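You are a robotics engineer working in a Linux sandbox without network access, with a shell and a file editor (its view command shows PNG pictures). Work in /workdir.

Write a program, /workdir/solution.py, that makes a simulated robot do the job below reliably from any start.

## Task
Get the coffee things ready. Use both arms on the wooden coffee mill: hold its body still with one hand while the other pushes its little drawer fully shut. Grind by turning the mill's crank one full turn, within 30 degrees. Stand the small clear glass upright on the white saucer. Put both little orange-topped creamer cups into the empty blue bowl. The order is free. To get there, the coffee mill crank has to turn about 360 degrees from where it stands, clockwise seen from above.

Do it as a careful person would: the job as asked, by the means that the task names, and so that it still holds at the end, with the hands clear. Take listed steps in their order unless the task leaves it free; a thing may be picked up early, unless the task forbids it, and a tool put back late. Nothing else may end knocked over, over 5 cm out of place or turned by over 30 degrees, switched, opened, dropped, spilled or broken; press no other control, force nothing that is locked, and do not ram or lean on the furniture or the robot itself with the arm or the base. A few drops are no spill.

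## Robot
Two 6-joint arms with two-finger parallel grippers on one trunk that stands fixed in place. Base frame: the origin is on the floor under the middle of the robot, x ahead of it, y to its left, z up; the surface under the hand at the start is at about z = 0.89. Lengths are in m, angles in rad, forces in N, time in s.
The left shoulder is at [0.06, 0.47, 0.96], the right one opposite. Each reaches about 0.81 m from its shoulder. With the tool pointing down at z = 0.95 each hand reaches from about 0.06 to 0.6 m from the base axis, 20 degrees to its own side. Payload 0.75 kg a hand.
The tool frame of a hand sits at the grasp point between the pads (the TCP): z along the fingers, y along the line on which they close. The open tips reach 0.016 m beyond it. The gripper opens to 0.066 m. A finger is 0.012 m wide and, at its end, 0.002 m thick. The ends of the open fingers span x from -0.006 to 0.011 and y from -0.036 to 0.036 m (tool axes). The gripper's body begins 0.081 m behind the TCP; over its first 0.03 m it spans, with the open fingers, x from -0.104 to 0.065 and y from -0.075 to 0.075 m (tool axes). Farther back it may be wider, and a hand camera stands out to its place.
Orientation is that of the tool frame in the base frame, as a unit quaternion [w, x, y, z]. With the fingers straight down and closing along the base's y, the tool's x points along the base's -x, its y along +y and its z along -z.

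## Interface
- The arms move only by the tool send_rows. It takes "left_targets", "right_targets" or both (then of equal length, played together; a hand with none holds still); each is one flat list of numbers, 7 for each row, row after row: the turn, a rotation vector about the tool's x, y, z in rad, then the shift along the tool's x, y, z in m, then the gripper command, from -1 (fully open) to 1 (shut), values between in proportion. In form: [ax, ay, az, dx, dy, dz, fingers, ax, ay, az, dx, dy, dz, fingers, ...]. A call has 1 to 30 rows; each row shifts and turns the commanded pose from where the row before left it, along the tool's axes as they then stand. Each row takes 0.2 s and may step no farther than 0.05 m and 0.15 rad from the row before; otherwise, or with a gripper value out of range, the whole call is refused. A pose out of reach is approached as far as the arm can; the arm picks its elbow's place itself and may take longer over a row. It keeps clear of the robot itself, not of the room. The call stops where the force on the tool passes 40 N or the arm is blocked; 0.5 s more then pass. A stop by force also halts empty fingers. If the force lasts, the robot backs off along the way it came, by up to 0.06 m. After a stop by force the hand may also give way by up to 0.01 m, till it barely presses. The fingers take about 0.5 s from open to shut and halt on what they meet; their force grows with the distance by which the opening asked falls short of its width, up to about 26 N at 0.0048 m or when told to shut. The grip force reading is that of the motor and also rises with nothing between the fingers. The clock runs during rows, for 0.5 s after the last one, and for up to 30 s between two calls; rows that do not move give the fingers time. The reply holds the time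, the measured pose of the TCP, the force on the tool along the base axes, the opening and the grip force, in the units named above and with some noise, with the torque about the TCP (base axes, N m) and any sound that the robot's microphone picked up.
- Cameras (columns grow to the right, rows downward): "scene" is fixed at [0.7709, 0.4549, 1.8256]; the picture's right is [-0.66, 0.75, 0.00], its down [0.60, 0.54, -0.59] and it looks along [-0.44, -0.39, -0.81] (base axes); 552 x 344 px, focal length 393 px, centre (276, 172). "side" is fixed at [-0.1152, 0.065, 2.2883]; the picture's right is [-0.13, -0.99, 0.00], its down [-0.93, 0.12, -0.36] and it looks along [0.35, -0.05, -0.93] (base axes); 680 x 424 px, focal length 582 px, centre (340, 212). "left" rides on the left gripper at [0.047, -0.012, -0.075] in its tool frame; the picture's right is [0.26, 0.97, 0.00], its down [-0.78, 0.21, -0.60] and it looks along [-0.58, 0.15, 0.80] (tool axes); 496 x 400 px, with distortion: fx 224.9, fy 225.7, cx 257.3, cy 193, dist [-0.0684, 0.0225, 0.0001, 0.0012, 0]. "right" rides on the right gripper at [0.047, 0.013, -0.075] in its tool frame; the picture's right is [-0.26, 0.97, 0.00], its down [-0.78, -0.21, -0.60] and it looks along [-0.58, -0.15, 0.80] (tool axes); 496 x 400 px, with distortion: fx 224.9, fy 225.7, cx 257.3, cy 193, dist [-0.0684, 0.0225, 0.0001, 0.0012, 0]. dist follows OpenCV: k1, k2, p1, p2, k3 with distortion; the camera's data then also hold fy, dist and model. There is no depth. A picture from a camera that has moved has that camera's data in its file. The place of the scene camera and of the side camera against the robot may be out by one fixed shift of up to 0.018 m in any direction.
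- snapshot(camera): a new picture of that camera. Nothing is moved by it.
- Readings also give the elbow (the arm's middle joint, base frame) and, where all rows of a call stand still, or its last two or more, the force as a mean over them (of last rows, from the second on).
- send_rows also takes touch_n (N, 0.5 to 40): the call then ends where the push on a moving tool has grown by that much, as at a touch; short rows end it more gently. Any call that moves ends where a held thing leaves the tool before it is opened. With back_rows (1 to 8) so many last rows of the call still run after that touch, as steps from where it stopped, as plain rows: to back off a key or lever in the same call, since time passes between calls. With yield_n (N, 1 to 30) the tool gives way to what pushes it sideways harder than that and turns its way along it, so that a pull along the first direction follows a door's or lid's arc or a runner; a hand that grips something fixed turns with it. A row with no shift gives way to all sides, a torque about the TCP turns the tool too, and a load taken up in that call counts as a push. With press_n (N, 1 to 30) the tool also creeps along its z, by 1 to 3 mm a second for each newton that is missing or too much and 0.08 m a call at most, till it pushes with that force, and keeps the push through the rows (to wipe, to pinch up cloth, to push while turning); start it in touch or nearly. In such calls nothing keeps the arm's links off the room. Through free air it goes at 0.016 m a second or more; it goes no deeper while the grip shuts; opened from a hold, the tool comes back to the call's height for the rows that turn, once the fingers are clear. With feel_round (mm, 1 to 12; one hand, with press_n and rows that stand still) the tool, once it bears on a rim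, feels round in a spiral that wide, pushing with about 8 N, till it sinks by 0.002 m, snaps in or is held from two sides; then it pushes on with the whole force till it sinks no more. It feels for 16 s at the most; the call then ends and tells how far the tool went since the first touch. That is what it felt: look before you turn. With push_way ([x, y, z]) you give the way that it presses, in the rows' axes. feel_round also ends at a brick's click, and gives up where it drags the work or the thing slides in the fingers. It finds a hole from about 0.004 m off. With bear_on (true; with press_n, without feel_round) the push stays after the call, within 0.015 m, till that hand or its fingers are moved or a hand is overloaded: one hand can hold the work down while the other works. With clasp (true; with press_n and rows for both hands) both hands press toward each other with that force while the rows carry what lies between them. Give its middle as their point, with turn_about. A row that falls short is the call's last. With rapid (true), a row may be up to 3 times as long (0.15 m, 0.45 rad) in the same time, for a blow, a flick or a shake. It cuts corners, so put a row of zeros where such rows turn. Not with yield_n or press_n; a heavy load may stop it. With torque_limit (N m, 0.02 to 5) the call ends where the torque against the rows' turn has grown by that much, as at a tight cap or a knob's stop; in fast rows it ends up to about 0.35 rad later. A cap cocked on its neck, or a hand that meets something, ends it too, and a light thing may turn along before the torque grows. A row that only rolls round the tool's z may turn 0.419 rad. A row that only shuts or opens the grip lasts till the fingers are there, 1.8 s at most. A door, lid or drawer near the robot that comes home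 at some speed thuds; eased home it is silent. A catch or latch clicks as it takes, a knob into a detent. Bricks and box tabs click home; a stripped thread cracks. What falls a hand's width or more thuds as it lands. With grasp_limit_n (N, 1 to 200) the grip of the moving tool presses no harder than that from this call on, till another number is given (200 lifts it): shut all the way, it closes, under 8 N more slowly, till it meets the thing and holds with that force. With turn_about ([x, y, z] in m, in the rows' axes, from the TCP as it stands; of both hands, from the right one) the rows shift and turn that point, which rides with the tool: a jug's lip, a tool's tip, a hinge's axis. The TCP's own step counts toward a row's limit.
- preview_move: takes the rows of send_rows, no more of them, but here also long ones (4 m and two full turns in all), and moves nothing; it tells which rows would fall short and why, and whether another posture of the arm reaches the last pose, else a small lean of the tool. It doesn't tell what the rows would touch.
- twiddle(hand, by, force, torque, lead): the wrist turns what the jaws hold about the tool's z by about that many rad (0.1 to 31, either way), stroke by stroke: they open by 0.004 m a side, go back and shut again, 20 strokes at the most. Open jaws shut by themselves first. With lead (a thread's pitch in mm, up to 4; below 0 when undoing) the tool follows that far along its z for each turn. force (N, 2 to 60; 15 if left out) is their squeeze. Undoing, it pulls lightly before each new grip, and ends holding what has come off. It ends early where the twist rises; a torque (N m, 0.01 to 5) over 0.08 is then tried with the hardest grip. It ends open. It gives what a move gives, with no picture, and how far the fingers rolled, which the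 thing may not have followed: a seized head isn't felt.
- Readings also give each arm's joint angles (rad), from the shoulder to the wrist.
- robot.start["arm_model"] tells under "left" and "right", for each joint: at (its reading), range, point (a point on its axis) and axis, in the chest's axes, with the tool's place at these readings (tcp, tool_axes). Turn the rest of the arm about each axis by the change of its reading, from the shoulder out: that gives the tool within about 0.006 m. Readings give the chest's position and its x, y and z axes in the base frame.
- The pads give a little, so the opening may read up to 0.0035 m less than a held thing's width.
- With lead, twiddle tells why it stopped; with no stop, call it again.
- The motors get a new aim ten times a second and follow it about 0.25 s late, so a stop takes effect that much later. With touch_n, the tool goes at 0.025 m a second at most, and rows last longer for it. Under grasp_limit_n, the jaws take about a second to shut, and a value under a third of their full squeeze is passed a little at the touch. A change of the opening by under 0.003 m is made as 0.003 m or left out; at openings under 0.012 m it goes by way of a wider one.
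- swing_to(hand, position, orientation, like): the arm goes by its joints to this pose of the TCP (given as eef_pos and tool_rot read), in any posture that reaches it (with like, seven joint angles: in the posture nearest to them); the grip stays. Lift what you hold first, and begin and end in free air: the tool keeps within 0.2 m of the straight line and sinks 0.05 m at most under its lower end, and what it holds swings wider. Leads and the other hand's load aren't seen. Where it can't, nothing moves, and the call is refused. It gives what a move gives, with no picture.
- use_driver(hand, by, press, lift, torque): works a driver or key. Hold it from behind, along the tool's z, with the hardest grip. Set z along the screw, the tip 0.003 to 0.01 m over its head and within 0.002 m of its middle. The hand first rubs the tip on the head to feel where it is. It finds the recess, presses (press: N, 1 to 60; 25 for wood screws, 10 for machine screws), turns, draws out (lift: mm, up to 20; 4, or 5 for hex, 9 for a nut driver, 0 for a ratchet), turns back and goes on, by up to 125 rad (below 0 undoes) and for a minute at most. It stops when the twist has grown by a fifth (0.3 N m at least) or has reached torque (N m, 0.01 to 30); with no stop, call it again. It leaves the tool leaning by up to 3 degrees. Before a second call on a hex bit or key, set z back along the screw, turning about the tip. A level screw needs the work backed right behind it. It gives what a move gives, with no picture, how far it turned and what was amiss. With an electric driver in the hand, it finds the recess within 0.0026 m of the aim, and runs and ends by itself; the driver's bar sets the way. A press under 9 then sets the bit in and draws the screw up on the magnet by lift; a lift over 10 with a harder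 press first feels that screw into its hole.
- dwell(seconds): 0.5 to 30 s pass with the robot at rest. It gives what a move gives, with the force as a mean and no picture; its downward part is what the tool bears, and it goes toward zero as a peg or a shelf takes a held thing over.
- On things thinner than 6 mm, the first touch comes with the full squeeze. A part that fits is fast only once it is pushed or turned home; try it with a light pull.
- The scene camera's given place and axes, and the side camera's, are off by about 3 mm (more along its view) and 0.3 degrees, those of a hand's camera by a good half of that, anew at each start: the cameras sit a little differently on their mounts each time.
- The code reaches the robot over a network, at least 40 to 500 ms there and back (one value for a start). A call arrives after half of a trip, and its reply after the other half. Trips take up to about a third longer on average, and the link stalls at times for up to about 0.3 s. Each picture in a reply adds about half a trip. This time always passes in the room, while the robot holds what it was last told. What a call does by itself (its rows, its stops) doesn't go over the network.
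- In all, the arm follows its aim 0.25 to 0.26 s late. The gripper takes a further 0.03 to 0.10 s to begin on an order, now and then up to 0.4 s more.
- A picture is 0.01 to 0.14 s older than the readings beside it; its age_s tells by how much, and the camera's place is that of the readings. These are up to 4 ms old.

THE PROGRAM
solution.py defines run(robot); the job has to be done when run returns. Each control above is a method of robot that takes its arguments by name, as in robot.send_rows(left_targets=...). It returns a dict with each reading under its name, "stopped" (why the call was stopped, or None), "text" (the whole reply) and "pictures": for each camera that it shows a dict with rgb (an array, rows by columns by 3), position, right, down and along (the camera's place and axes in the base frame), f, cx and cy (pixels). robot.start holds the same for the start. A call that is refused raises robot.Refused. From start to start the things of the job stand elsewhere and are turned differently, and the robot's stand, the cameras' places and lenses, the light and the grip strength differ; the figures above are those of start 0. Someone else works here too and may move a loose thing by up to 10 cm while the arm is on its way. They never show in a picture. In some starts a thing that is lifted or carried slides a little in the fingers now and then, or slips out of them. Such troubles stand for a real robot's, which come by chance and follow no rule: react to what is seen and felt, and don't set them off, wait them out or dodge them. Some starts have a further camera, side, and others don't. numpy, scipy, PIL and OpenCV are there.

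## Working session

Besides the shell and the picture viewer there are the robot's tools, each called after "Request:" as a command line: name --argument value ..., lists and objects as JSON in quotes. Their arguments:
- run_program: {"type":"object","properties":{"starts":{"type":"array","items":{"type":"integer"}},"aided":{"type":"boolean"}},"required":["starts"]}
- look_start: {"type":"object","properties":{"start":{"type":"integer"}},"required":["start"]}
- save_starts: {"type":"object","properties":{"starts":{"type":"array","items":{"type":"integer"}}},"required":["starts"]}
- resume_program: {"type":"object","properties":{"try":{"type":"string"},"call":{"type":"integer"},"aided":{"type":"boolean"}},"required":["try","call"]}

Start 0 reads:
clock: 0.0
left_eef_pos: [0.3004, 0.4698, 1.1583]
left_tool_rot: [-0.003, 0.0, 1.0, 0.001]
left_wrist_force: [-1.0, -0.4, 0.3]
left_moment: [-0.01, -0.03, 0.02]
left_gripper_width: 0.066
left_grip_force: 0.1
left_joint angles: [0.002, -0.335, 0.0, 1.583, -0.002, 1.901, 0.002]
left_elbow: [0.0169, 0.4699, 1.2629]
right_eef_pos: [0.3006, -0.4699, 1.1578]
right_tool_rot: [-0.005, -0.001, 1.0, 0.001]
right_wrist_force: [-0.7, 0.4, 0.1]
right_moment: [0.06, -0.02, 0.02]
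right_gripper_width: 0.066
right_grip_force: 0.1
right_joint angles: [-0.002, -0.335, 0.0, 1.585, 0.002, 1.901, -0.003]
right_elbow: [0.0181, -0.47, 1.2631]
chest position: [0.0001, 0.0001, 0.9599]
chest axes: [[1.0, 0.0, 0.0], [0.0, 1.0, 0.0], [0.0, 0.0, 1.0]]
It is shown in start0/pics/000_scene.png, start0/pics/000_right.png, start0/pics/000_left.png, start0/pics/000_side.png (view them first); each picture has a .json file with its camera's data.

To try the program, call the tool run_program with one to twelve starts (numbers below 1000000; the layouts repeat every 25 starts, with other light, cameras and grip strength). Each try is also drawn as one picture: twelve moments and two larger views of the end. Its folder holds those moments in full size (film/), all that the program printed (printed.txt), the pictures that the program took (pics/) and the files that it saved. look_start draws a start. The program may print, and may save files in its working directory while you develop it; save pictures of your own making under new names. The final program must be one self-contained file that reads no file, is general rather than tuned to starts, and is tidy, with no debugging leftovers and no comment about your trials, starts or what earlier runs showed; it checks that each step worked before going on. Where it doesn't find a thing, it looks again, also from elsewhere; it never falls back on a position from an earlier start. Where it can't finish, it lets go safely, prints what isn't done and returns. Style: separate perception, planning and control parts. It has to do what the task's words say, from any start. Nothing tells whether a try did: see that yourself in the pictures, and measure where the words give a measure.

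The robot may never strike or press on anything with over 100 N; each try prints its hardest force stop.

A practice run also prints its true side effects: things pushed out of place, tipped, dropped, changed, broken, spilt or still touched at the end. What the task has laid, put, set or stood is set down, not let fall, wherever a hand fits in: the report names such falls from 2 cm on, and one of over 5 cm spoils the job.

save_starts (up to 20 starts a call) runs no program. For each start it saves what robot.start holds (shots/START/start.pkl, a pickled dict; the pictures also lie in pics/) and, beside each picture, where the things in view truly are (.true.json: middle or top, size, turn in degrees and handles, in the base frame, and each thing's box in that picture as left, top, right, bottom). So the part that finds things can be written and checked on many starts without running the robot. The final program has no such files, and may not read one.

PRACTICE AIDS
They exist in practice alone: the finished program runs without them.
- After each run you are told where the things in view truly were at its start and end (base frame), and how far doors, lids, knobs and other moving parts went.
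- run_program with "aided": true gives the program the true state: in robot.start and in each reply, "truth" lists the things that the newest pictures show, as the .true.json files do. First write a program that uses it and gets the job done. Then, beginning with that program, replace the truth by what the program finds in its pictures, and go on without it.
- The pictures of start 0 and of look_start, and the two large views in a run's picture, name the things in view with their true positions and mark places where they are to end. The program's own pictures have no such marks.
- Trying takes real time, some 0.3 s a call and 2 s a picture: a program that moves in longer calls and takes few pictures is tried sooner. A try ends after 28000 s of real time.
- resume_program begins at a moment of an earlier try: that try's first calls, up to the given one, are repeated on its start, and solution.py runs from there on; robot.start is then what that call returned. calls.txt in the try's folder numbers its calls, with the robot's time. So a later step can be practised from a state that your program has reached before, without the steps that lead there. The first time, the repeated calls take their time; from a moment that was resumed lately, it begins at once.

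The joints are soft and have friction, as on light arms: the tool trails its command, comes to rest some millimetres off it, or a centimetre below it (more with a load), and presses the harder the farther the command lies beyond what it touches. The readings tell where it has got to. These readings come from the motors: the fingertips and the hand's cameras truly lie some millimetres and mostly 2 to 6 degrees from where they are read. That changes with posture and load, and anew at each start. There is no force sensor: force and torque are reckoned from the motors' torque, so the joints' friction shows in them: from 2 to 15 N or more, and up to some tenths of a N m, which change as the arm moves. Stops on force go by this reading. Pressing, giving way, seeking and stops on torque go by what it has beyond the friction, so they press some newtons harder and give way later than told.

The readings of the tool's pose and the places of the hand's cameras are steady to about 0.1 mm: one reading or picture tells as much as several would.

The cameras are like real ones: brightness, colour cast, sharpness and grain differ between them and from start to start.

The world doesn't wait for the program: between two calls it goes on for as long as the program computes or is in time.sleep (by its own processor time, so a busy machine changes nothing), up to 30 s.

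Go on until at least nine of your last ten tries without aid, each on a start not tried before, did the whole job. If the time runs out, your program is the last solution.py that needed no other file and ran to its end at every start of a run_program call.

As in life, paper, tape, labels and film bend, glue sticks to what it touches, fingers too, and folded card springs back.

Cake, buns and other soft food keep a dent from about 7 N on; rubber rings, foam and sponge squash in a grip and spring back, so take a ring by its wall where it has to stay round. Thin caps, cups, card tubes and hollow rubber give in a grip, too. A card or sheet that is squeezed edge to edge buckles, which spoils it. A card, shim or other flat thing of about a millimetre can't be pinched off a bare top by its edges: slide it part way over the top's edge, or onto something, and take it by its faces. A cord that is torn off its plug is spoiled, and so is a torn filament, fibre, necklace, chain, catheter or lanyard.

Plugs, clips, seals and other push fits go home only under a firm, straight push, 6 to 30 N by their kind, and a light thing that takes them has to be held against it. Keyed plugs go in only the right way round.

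```bash
cd /workdir; ls -laR . | head -50; cat start0/pics/*.json; nproc; free -g; python3 -V; pip list 2>/dev/null
```

```text
.:
total 16
drwxr-xr-x  4 agent agent 4096 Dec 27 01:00 .
drwxr-xr-x 22 root  root  4096 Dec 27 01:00 ..
drwxr-xr-x  2 agent agent 4096 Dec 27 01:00 pics
drwxr-xr-x  3 agent agent 4096 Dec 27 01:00 start0

./pics:
total 8
drwxr-xr-x 2 agent agent 4096 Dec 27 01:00 .
drwxr-xr-x 4 agent agent 4096 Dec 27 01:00 ..

./start0:
total 12
drwxr-xr-x 3 agent agent 4096 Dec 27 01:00 .
drwxr-xr-x 4 agent agent 4096 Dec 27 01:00 ..
drwxr-xr-x 2 agent agent 4096 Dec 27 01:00 pics

./start0/pics:
total 1276
drwxr-xr-x 2 agent agent   4096 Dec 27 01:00 .
drwxr-xr-x 3 agent agent   4096 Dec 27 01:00 ..
-rw-r--r-- 1 agent agent    275 Jan  1  1970 000_left.json
-rw-r--r-- 1 agent agent 268145 Jan  1  1970 000_left.png
-rw-r--r-- 1 agent agent    278 Jan  1  1970 000_right.json
-rw-r--r-- 1 agent agent 255317 Jan  1  1970 000_right.png
-rw-r--r-- 1 agent agent    197 Jan  1  1970 000_scene.json
-rw-r--r-- 1 agent agent 331641 Jan  1  1970 000_scene.png
-rw-r--r-- 1 agent agent    197 Jan  1  1970 000_side.json
-rw-r--r-- 1 agent agent 419481 Jan  1  1970 000_side.png
{"position": [0.2537, 0.4567, 1.2334], "right": [-0.2581, 0.9661, 0.0037], "down": [0.779, 0.2058, 0.5922], "along": [0.5713, 0.1558, -0.8058], "f": 224.9, "cx": 257.3, "cy": 193.0, "fy": 225.7, "dist": [-0.0684, 0.0225, 0.0001, 0.0012, 0], "model": "radial", "age_s": 0.032}{"position": [0.2552, -0.4582, 1.235], "right": [0.2527, 0.9675, -0.0002], "down": [0.7809, -0.2038, 0.5905], "along": [0.5713, -0.1493, -0.8071], "f": 224.9, "cx": 257.3, "cy": 193.0, "fy": 225.7, "dist": [-0.0684, 0.0225, 0.0001, 0.0012, 0], "model": "radial", "age_s": 0.051}{"position": [0.7709, 0.4549, 1.8256], "right": [-0.6641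, 0.7477, 0.0], "down": [0.604, 0.5365, -0.5893], "along": [-0.4406, -0.3914, -0.8079], "f": 392.7, "cx": 276.0, "cy": 172.0, "age_s": 0.077}{"position": [-0.1152, 0.065, 2.2883], "right": [-0.1334, -0.9911, 0.0], "down": [-0.9263, 0.1247, -0.3555], "along": [0.3523, -0.0474, -0.9347], "f": 582.5, "cx": 340.0, "cy": 212.0, "age_s": 0.1}2
               total        used        free      shared  buff/cache   available
Mem:               3           0           3           0           0           3
Swap:              0           0           0
Python 3.13.15
```

View /workdir/start0/pics/000_scene.png

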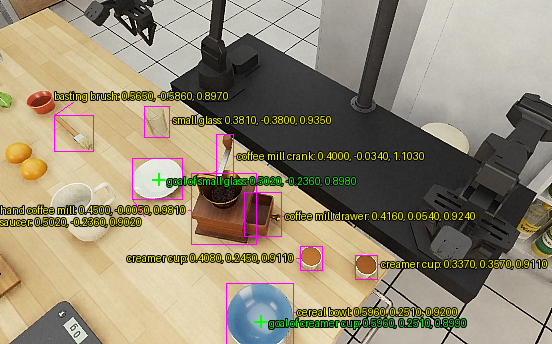

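View /workdir/start0/pics/000_side.png

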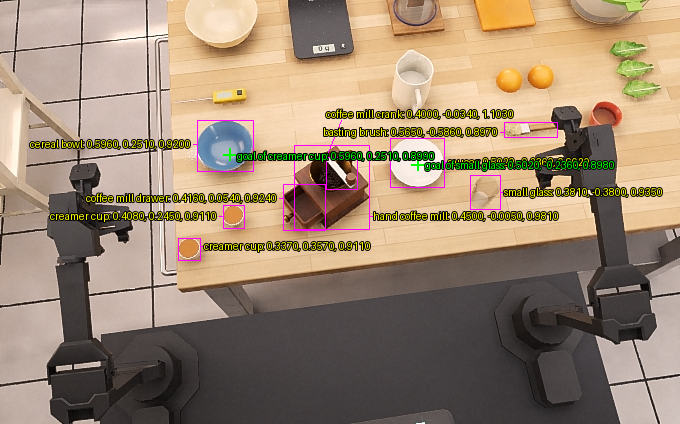

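View /workdir/start0/pics/000_left.png

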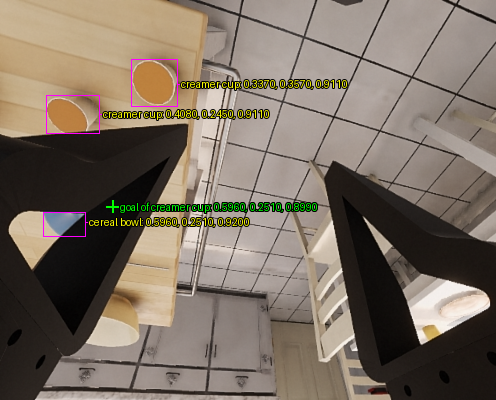

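View /workdir/start0/pics/000_right.png

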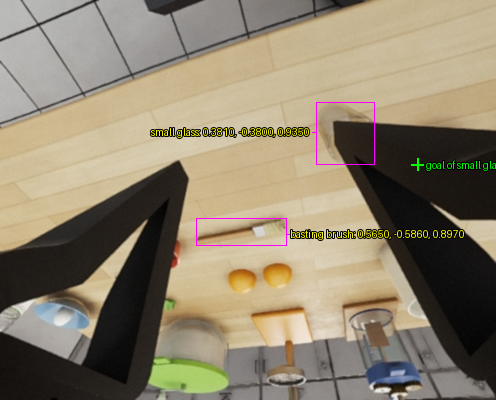

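Request:
save_starts --starts '[0,1,2,3,4,5,6,7,8,9,10,11,12,13,14,15,16,17,18,19]'

```text
shots/0: start.pkl, pics/000_scene.true.json, pics/000_right.true.json, pics/000_left.true.json, pics/000_side.true.json
shots/1: start.pkl, pics/000_scene.true.json, pics/000_right.true.json, pics/000_left.true.json, pics/000_side.true.json
shots/2: start.pkl, pics/000_scene.true.json, pics/000_right.true.json, pics/000_left.true.json, pics/000_side.true.json
shots/3: start.pkl, pics/000_scene.true.json, pics/000_right.true.json, pics/000_left.true.json, pics/000_side.true.json
shots/4: start.pkl, pics/000_scene.true.json, pics/000_right.true.json, pics/000_left.true.json, pics/000_side.true.json
shots/5: start.pkl, pics/000_scene.true.json, pics/000_right.true.json, pics/000_left.true.json, pics/000_side.true.json
shots/6: start.pkl, pics/000_scene.true.json, pics/000_right.true.json, pics/000_left.true.json, pics/000_side.true.json
shots/7: start.pkl, pics/000_scene.true.json, pics/000_right.true.json, pics/000_left.true.json, pics/000_side.true.json
shots/8: start.pkl, pics/000_scene.true.json, pics/000_right.true.json, pics/000_left.true.json, pics/000_side.true.json
shots/9: start.pkl, pics/000_scene.true.json, pics/000_right.true.json, pics/000_left.true.json, pics/000_side.true.json
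shots/10: start.pkl, pics/000_scene.true.json, pics/000_right.true.json, pics/000_left.true.json, pics/000_side.true.json
shots/11: start.pkl, pics/000_scene.true.json, pics/000_right.true.json, pics/000_left.true.json, pics/000_side.true.json
shots/12: start.pkl, pics/000_scene.true.json, pics/000_right.true.json, pics/000_left.true.json, pics/000_side.true.json
shots/13: start.pkl, pics/000_scene.true.json, pics/000_right.true.json, pics/000_left.true.json, pics/000_side.true.json
shots/14: start.pkl, pics/000_scene.true.json, pics/000_right.true.json, pics/000_left.true.json, pics/000_side.true.json
shots/15: start.pkl, pics/000_scene.true.json, pics/000_right.true.json, pics/000_left.true.json, pics/000_side.true.json
shots/16: start.pkl, pics/000_scene.true.json, pics/000_right.true.json, pics/000_left.true.json, pics/000_side.true.json
shots/17: start.pkl, pics/000_scene.true.json, pics/000_right.true.json, pics/000_left.true.json, pics/000_side.true.json
shots/18: start.pkl, pics/000_scene.true.json, pics/000_right.true.json, pics/000_left.true.json, pics/000_side.true.json
shots/19: start.pkl, pics/000_scene.true.json, pics/000_right.true.json, pics/000_left.true.json, pics/000_side.true.json
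```

```bash
cd /workdir; ls shots shots/0 shots/0/*; python3 -c "
import numpy, scipy, cv2, PIL; print(numpy.__version__, scipy.__version__, cv2.__version__, PIL.__version__)"; python3 -c "import matplotlib"; python3 -c "import sklearn"; python3 -c "import torch"; python3 -c "import mujoco"; which gcc g++ cc
```

```text
shots/0/start.pkl

shots:
0
1
10
11
12
13
14
15
16
17
18
19
2
3
4
5
6
7
8
9

shots/0:
pics
start.pkl

shots/0/pics:
000_left.json
000_left.png
000_left.true.json
000_right.json
000_right.png
000_right.true.json
000_scene.json
000_scene.png
000_scene.true.json
000_side.json
000_side.png
000_side.true.json
2.3.5 1.16.1 4.12.0 12.3.0Traceback (most recent call last):
  File "<string>", line 1, in <module>
    import matplotlib
ModuleNotFoundError: No module named 'matplotlib'
Traceback (most recent call last):
  File "<string>", line 1, in <module>
    import sklearn
ModuleNotFoundError: No module named 'sklearn'
Traceback (most recent call last):
  File "<string>", line 1, in <module>
    import torch
ModuleNotFoundError: No module named 'torch'
which: no gcc in (/usr/local/sbin:/usr/local/bin:/usr/sbin:/usr/bin:/sbin:/bin)
which: no g++ in (/usr/local/sbin:/usr/local/bin:/usr/sbin:/usr/bin:/sbin:/bin)
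which: no cc in (/usr/local/sbin:/usr/local/bin:/usr/sbin:/usr/bin:/sbin:/bin)
```

Request:
save_starts --starts '[20,21,22,23,24,25,26,27,28,29,30,31,32,33,34,35,36,37,38,39]'

```text
shots/20: start.pkl, pics/000_scene.true.json, pics/000_right.true.json, pics/000_left.true.json, pics/000_side.true.json
shots/21: start.pkl, pics/000_scene.true.json, pics/000_right.true.json, pics/000_left.true.json, pics/000_side.true.json
shots/22: start.pkl, pics/000_scene.true.json, pics/000_right.true.json, pics/000_left.true.json, pics/000_side.true.json
shots/23: start.pkl, pics/000_scene.true.json, pics/000_right.true.json, pics/000_left.true.json, pics/000_side.true.json
shots/24: start.pkl, pics/000_scene.true.json, pics/000_right.true.json, pics/000_left.true.json, pics/000_side.true.json
shots/25: start.pkl, pics/000_scene.true.json, pics/000_right.true.json, pics/000_left.true.json, pics/000_side.true.json
shots/26: start.pkl, pics/000_scene.true.json, pics/000_right.true.json, pics/000_left.true.json, pics/000_side.true.json
shots/27: start.pkl, pics/000_scene.true.json, pics/000_right.true.json, pics/000_left.true.json, pics/000_side.true.json
shots/28: start.pkl, pics/000_scene.true.json, pics/000_right.true.json, pics/000_left.true.json, pics/000_side.true.json
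shots/29: start.pkl, pics/000_scene.true.json, pics/000_right.true.json, pics/000_left.true.json, pics/000_side.true.json
shots/30: start.pkl, pics/000_scene.true.json, pics/000_right.true.json, pics/000_left.true.json, pics/000_side.true.json
shots/31: start.pkl, pics/000_scene.true.json, pics/000_right.true.json, pics/000_left.true.json, pics/000_side.true.json
shots/32: start.pkl, pics/000_scene.true.json, pics/000_right.true.json, pics/000_left.true.json, pics/000_side.true.json
shots/33: start.pkl, pics/000_scene.true.json, pics/000_right.true.json, pics/000_left.true.json, pics/000_side.true.json
shots/34: start.pkl, pics/000_scene.true.json, pics/000_right.true.json, pics/000_left.true.json, pics/000_side.true.json
shots/35: start.pkl, pics/000_scene.true.json, pics/000_right.true.json, pics/000_left.true.json, pics/000_side.true.json
shots/36: start.pkl, pics/000_scene.true.json, pics/000_right.true.json, pics/000_left.true.json, pics/000_side.true.json
shots/37: start.pkl, pics/000_scene.true.json, pics/000_right.true.json, pics/000_left.true.json, pics/000_side.true.json
shots/38: start.pkl, pics/000_scene.true.json, pics/000_right.true.json, pics/000_left.true.json, pics/000_side.true.json
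shots/39: start.pkl, pics/000_scene.true.json, pics/000_right.true.json, pics/000_left.true.json, pics/000_side.true.json
```

```bash
cd /workdir; cat shots/0/pics/000_scene.true.json; echo; python3 -c "
import pickle, numpy as np
s=pickle.load(open('shots/0/start.pkl','rb'))
for k,v in s.items():
    if k=='pictures':
        for c,p in v.items(): print(c,{a:(b if a!='rgb' else b.shape) for a,b in p.items()})
    else: print(k,':',v)
"
```

```text
{"time_s": 0.0, "things": [{"name": "hand coffee mill", "centre": [0.45, -0.005, 0.981], "size": [0.14, 0.14, 0.183], "yaw": -150.0, "tilt": 0, "foot_top_z": [0.89, 1.073], "box": [191, 173, 256, 244]}, {"name": "coffee mill drawer", "centre": [0.416, 0.054, 0.924], "handles": [[0.381, 0.114, 0.932]], "moves": "slides", "axis": [-0.5, 0.87, 0.0], "now": 0.06, "shut_open": [0.0, 0.08], "box": [244, 192, 281, 236]}, {"name": "coffee mill crank", "centre": [0.4, -0.034, 1.103], "handles": [[0.385, -0.043, 1.113]], "moves": "turns", "axis": [0.0, 0.0, -1.0], "pivot": [0.45, -0.005, 1.073], "now": -0.0, "shut_open": [0.0, 360.0], "box": [216, 134, 233, 179]}, {"name": "small glass", "centre": [0.381, -0.38, 0.935], "size": [0.06, 0.06, 0.09], "yaw": 81.0, "tilt": 0, "foot_top_z": [0.89, 0.98], "box": [144, 106, 169, 137]}, {"name": "saucer", "centre": [0.502, -0.236, 0.902], "size": [0.14, 0.14, 0.023], "yaw": -28.0, "tilt": 0, "foot_top_z": [0.89, 0.913], "box": [132, 158, 182, 199]}, {"name": "creamer cup", "centre": [0.408, 0.245, 0.911], "size": [0.052, 0.052, 0.042], "yaw": 146.0, "tilt": 0, "foot_top_z": [0.89, 0.932], "box": [300, 246, 322, 270]}, {"name": "cereal bowl", "centre": [0.596, 0.251, 0.92], "size": [0.144, 0.144, 0.059], "yaw": -22.0, "tilt": 0, "foot_top_z": [0.89, 0.949], "box": [226, 283, 293, 344]}, {"name":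 "creamer cup", "centre": [0.337, 0.357, 0.911], "size": [0.052, 0.052, 0.042], "yaw": -107.0, "tilt": 0, "foot_top_z": [0.89, 0.932], "box": [355, 255, 377, 279]}, {"name": "basting brush", "centre": [0.565, -0.586, 0.897], "size": [0.188, 0.03, 0.014], "yaw": 90.0, "tilt": 0, "foot_top_z": [0.89, 0.904], "box": [54, 115, 93, 151]}]}
stopped : None
text : clock: 0.0
left_eef_pos: [0.3004, 0.4698, 1.1583]
left_tool_rot: [-0.003, 0.0, 1.0, 0.001]
left_wrist_force: [-1.0, -0.4, 0.3]
left_moment: [-0.01, -0.03, 0.02]
left_gripper_width: 0.066
left_grip_force: 0.1
left_joint angles: [0.002, -0.335, 0.0, 1.583, -0.002, 1.901, 0.002]
left_elbow: [0.0169, 0.4699, 1.2629]
right_eef_pos: [0.3006, -0.4699, 1.1578]
right_tool_rot: [-0.005, -0.001, 1.0, 0.001]
right_wrist_force: [-0.7, 0.4, 0.1]
right_moment: [0.06, -0.02, 0.02]
right_gripper_width: 0.066
right_grip_force: 0.1
right_joint angles: [-0.002, -0.335, 0.0, 1.585, 0.002, 1.901, -0.003]
right_elbow: [0.0181, -0.47, 1.2631]
chest position: [0.0001, 0.0001, 0.9599]
chest axes: [[1.0, 0.0, 0.0], [0.0, 1.0, 0.0], [0.0, 0.0, 1.0]]
clock : 0.0
left_eef_pos : [0.3004, 0.4698, 1.1583]
left_tool_rot : [-0.003, 0.0, 1.0, 0.001]
left_wrist_force : [-1.0, -0.4, 0.3]
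left_moment : [-0.01, -0.03, 0.02]
left_gripper_width : 0.066
left_grip_force : 0.1
left_joint angles : [0.002, -0.335, 0.0, 1.583, -0.002, 1.901, 0.002]
left_elbow : [0.0169, 0.4699, 1.2629]
right_eef_pos : [0.3006, -0.4699, 1.1578]
right_tool_rot : [-0.005, -0.001, 1.0, 0.001]
right_wrist_force : [-0.7, 0.4, 0.1]
right_moment : [0.06, -0.02, 0.02]
right_gripper_width : 0.066
right_grip_force : 0.1
right_joint angles : [-0.002, -0.335, 0.0, 1.585, 0.002, 1.901, -0.003]
right_elbow : [0.0181, -0.47, 1.2631]
chest position : [0.0001, 0.0001, 0.9599]
chest axes : [[1.0, 0.0, 0.0], [0.0, 1.0, 0.0], [0.0, 0.0, 1.0]]
scene {'position': array([0.7709, 0.4549, 1.8256]), 'right': array([-0.6641,  0.7477,  0.    ]), 'down': array([ 0.604 ,  0.5365, -0.5893]), 'along': array([-0.4406, -0.3914, -0.8079]), 'f': 392.7, 'cx': 276.0, 'cy': 172.0, 'age_s': 0.077, 'rgb': (344, 552, 3)}
right {'position': array([ 0.2552, -0.4582,  1.235 ]), 'right': array([ 2.527e-01,  9.675e-01, -2.000e-04]), 'down': array([ 0.7809, -0.2038,  0.5905]), 'along': array([ 0.5713, -0.1493, -0.8071]), 'f': 224.9, 'cx': 257.3, 'cy': 193.0, 'fy': 225.7, 'dist': array([-0.0684,  0.0225,  0.0001,  0.0012,  0.    ]), 'model': 'radial', 'age_s': 0.051, 'rgb': (400, 496, 3)}
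left {'position': array([0.2537, 0.4567, 1.2334]), 'right': array([-0.2581,  0.9661,  0.0037]), 'down': array([0.779 , 0.2058, 0.5922]), 'along': array([ 0.5713,  0.1558, -0.8058]), 'f': 224.9, 'cx': 257.3, 'cy': 193.0, 'fy': 225.7, 'dist': array([-0.0684,  0.0225,  0.0001,  0.0012,  0.    ]), 'model': 'radial', 'age_s': 0.032, 'rgb': (400, 496, 3)}
side {'position': array([-0.1152,  0.065 ,  2.2883]), 'right': array([-0.1334, -0.9911,  0.    ]), 'down': array([-0.9263,  0.1247, -0.3555]), 'along': array([ 0.3523, -0.0474, -0.9347]), 'f': 582.5, 'cx': 340.0, 'cy': 212.0, 'age_s': 0.1, 'rgb': (424, 680, 3)}
arm_model : {'left': {'at': [0.00209, -0.33563, 0.0, 1.58389, -0.00122, 1.90119, 0.00122], 'range': [[-3.05433, 3.05433], [-1.81514, 1.22173], [0.0, 0.0], [0.03491, 3.10669], [-3.05433, 3.05433], [-1.8326, 2.19911], [-3.05433, 3.05433]], 'point': [[0.06, 0.47, -0.0481], [0.06, 0.47, 0.0], [0.06, 0.47, 0.0], [0.0174, 0.4701, 0.3029], [0.2071, 0.4697, 0.3663], [0.3019, 0.4695, 0.398], [0.3011, 0.4696, 0.2932]], 'axis': [[0.0, 0.0, -1.0], [0.0021, 1.0, 0.0], [0.0, 0.0, 0.0], [0.0021, 1.0, 0.0], [-0.9484, 0.002, -0.3171], [0.0017, 1.0, 0.0011], [0.0078, -0.0011, 1.0]], 'slides': [False, False, False, False, False, False, False], 'tcp': [0.3004, 0.4697, 0.1983], 'tool_axes': [[-1.0, -0.0003, 0.007], [-0.0003, 1.0, 0.0011], [-0.007, 0.0011, -1.0]]}, 'right': {'at': [-0.00122, -0.33441, 0.0, 1.58406, 0.00105, 1.90119, -0.00332], 'range': [[-3.05433, 3.05433], [-1.81514, 1.22173], [0.0, 0.0], [0.03491, 3.10669], [-3.05433, 3.05433], [-1.8326, 2.19911], [-3.05433, 3.05433]], 'point': [[0.06, -0.47, -0.048], [0.06, -0.47, 0.0], [0.06, -0.47, 0.0], [0.0178, -0.4699, 0.3029], [0.2076, -0.4702, 0.3661], [0.3024, -0.4703, 0.3976], [0.3015, -0.4702, 0.2929]], 'axis': [[0.0, 0.0, 1.0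], [0.0012, 1.0, 0.0], [0.0, 0.0, 0.0], [0.0012, 1.0, 0.0], [0.9489, -0.0012, 0.3157], [0.0009, 1.0, 0.001], [-0.0091, 0.001, -1.0]], 'slides': [False, False, False, False, False, False, False], 'tcp': [0.3007, -0.4701, 0.1979], 'tool_axes': [[-1.0, -0.0017, 0.0083], [-0.0017, 1.0, 0.001], [-0.0083, 0.001, -1.0]]}}
```

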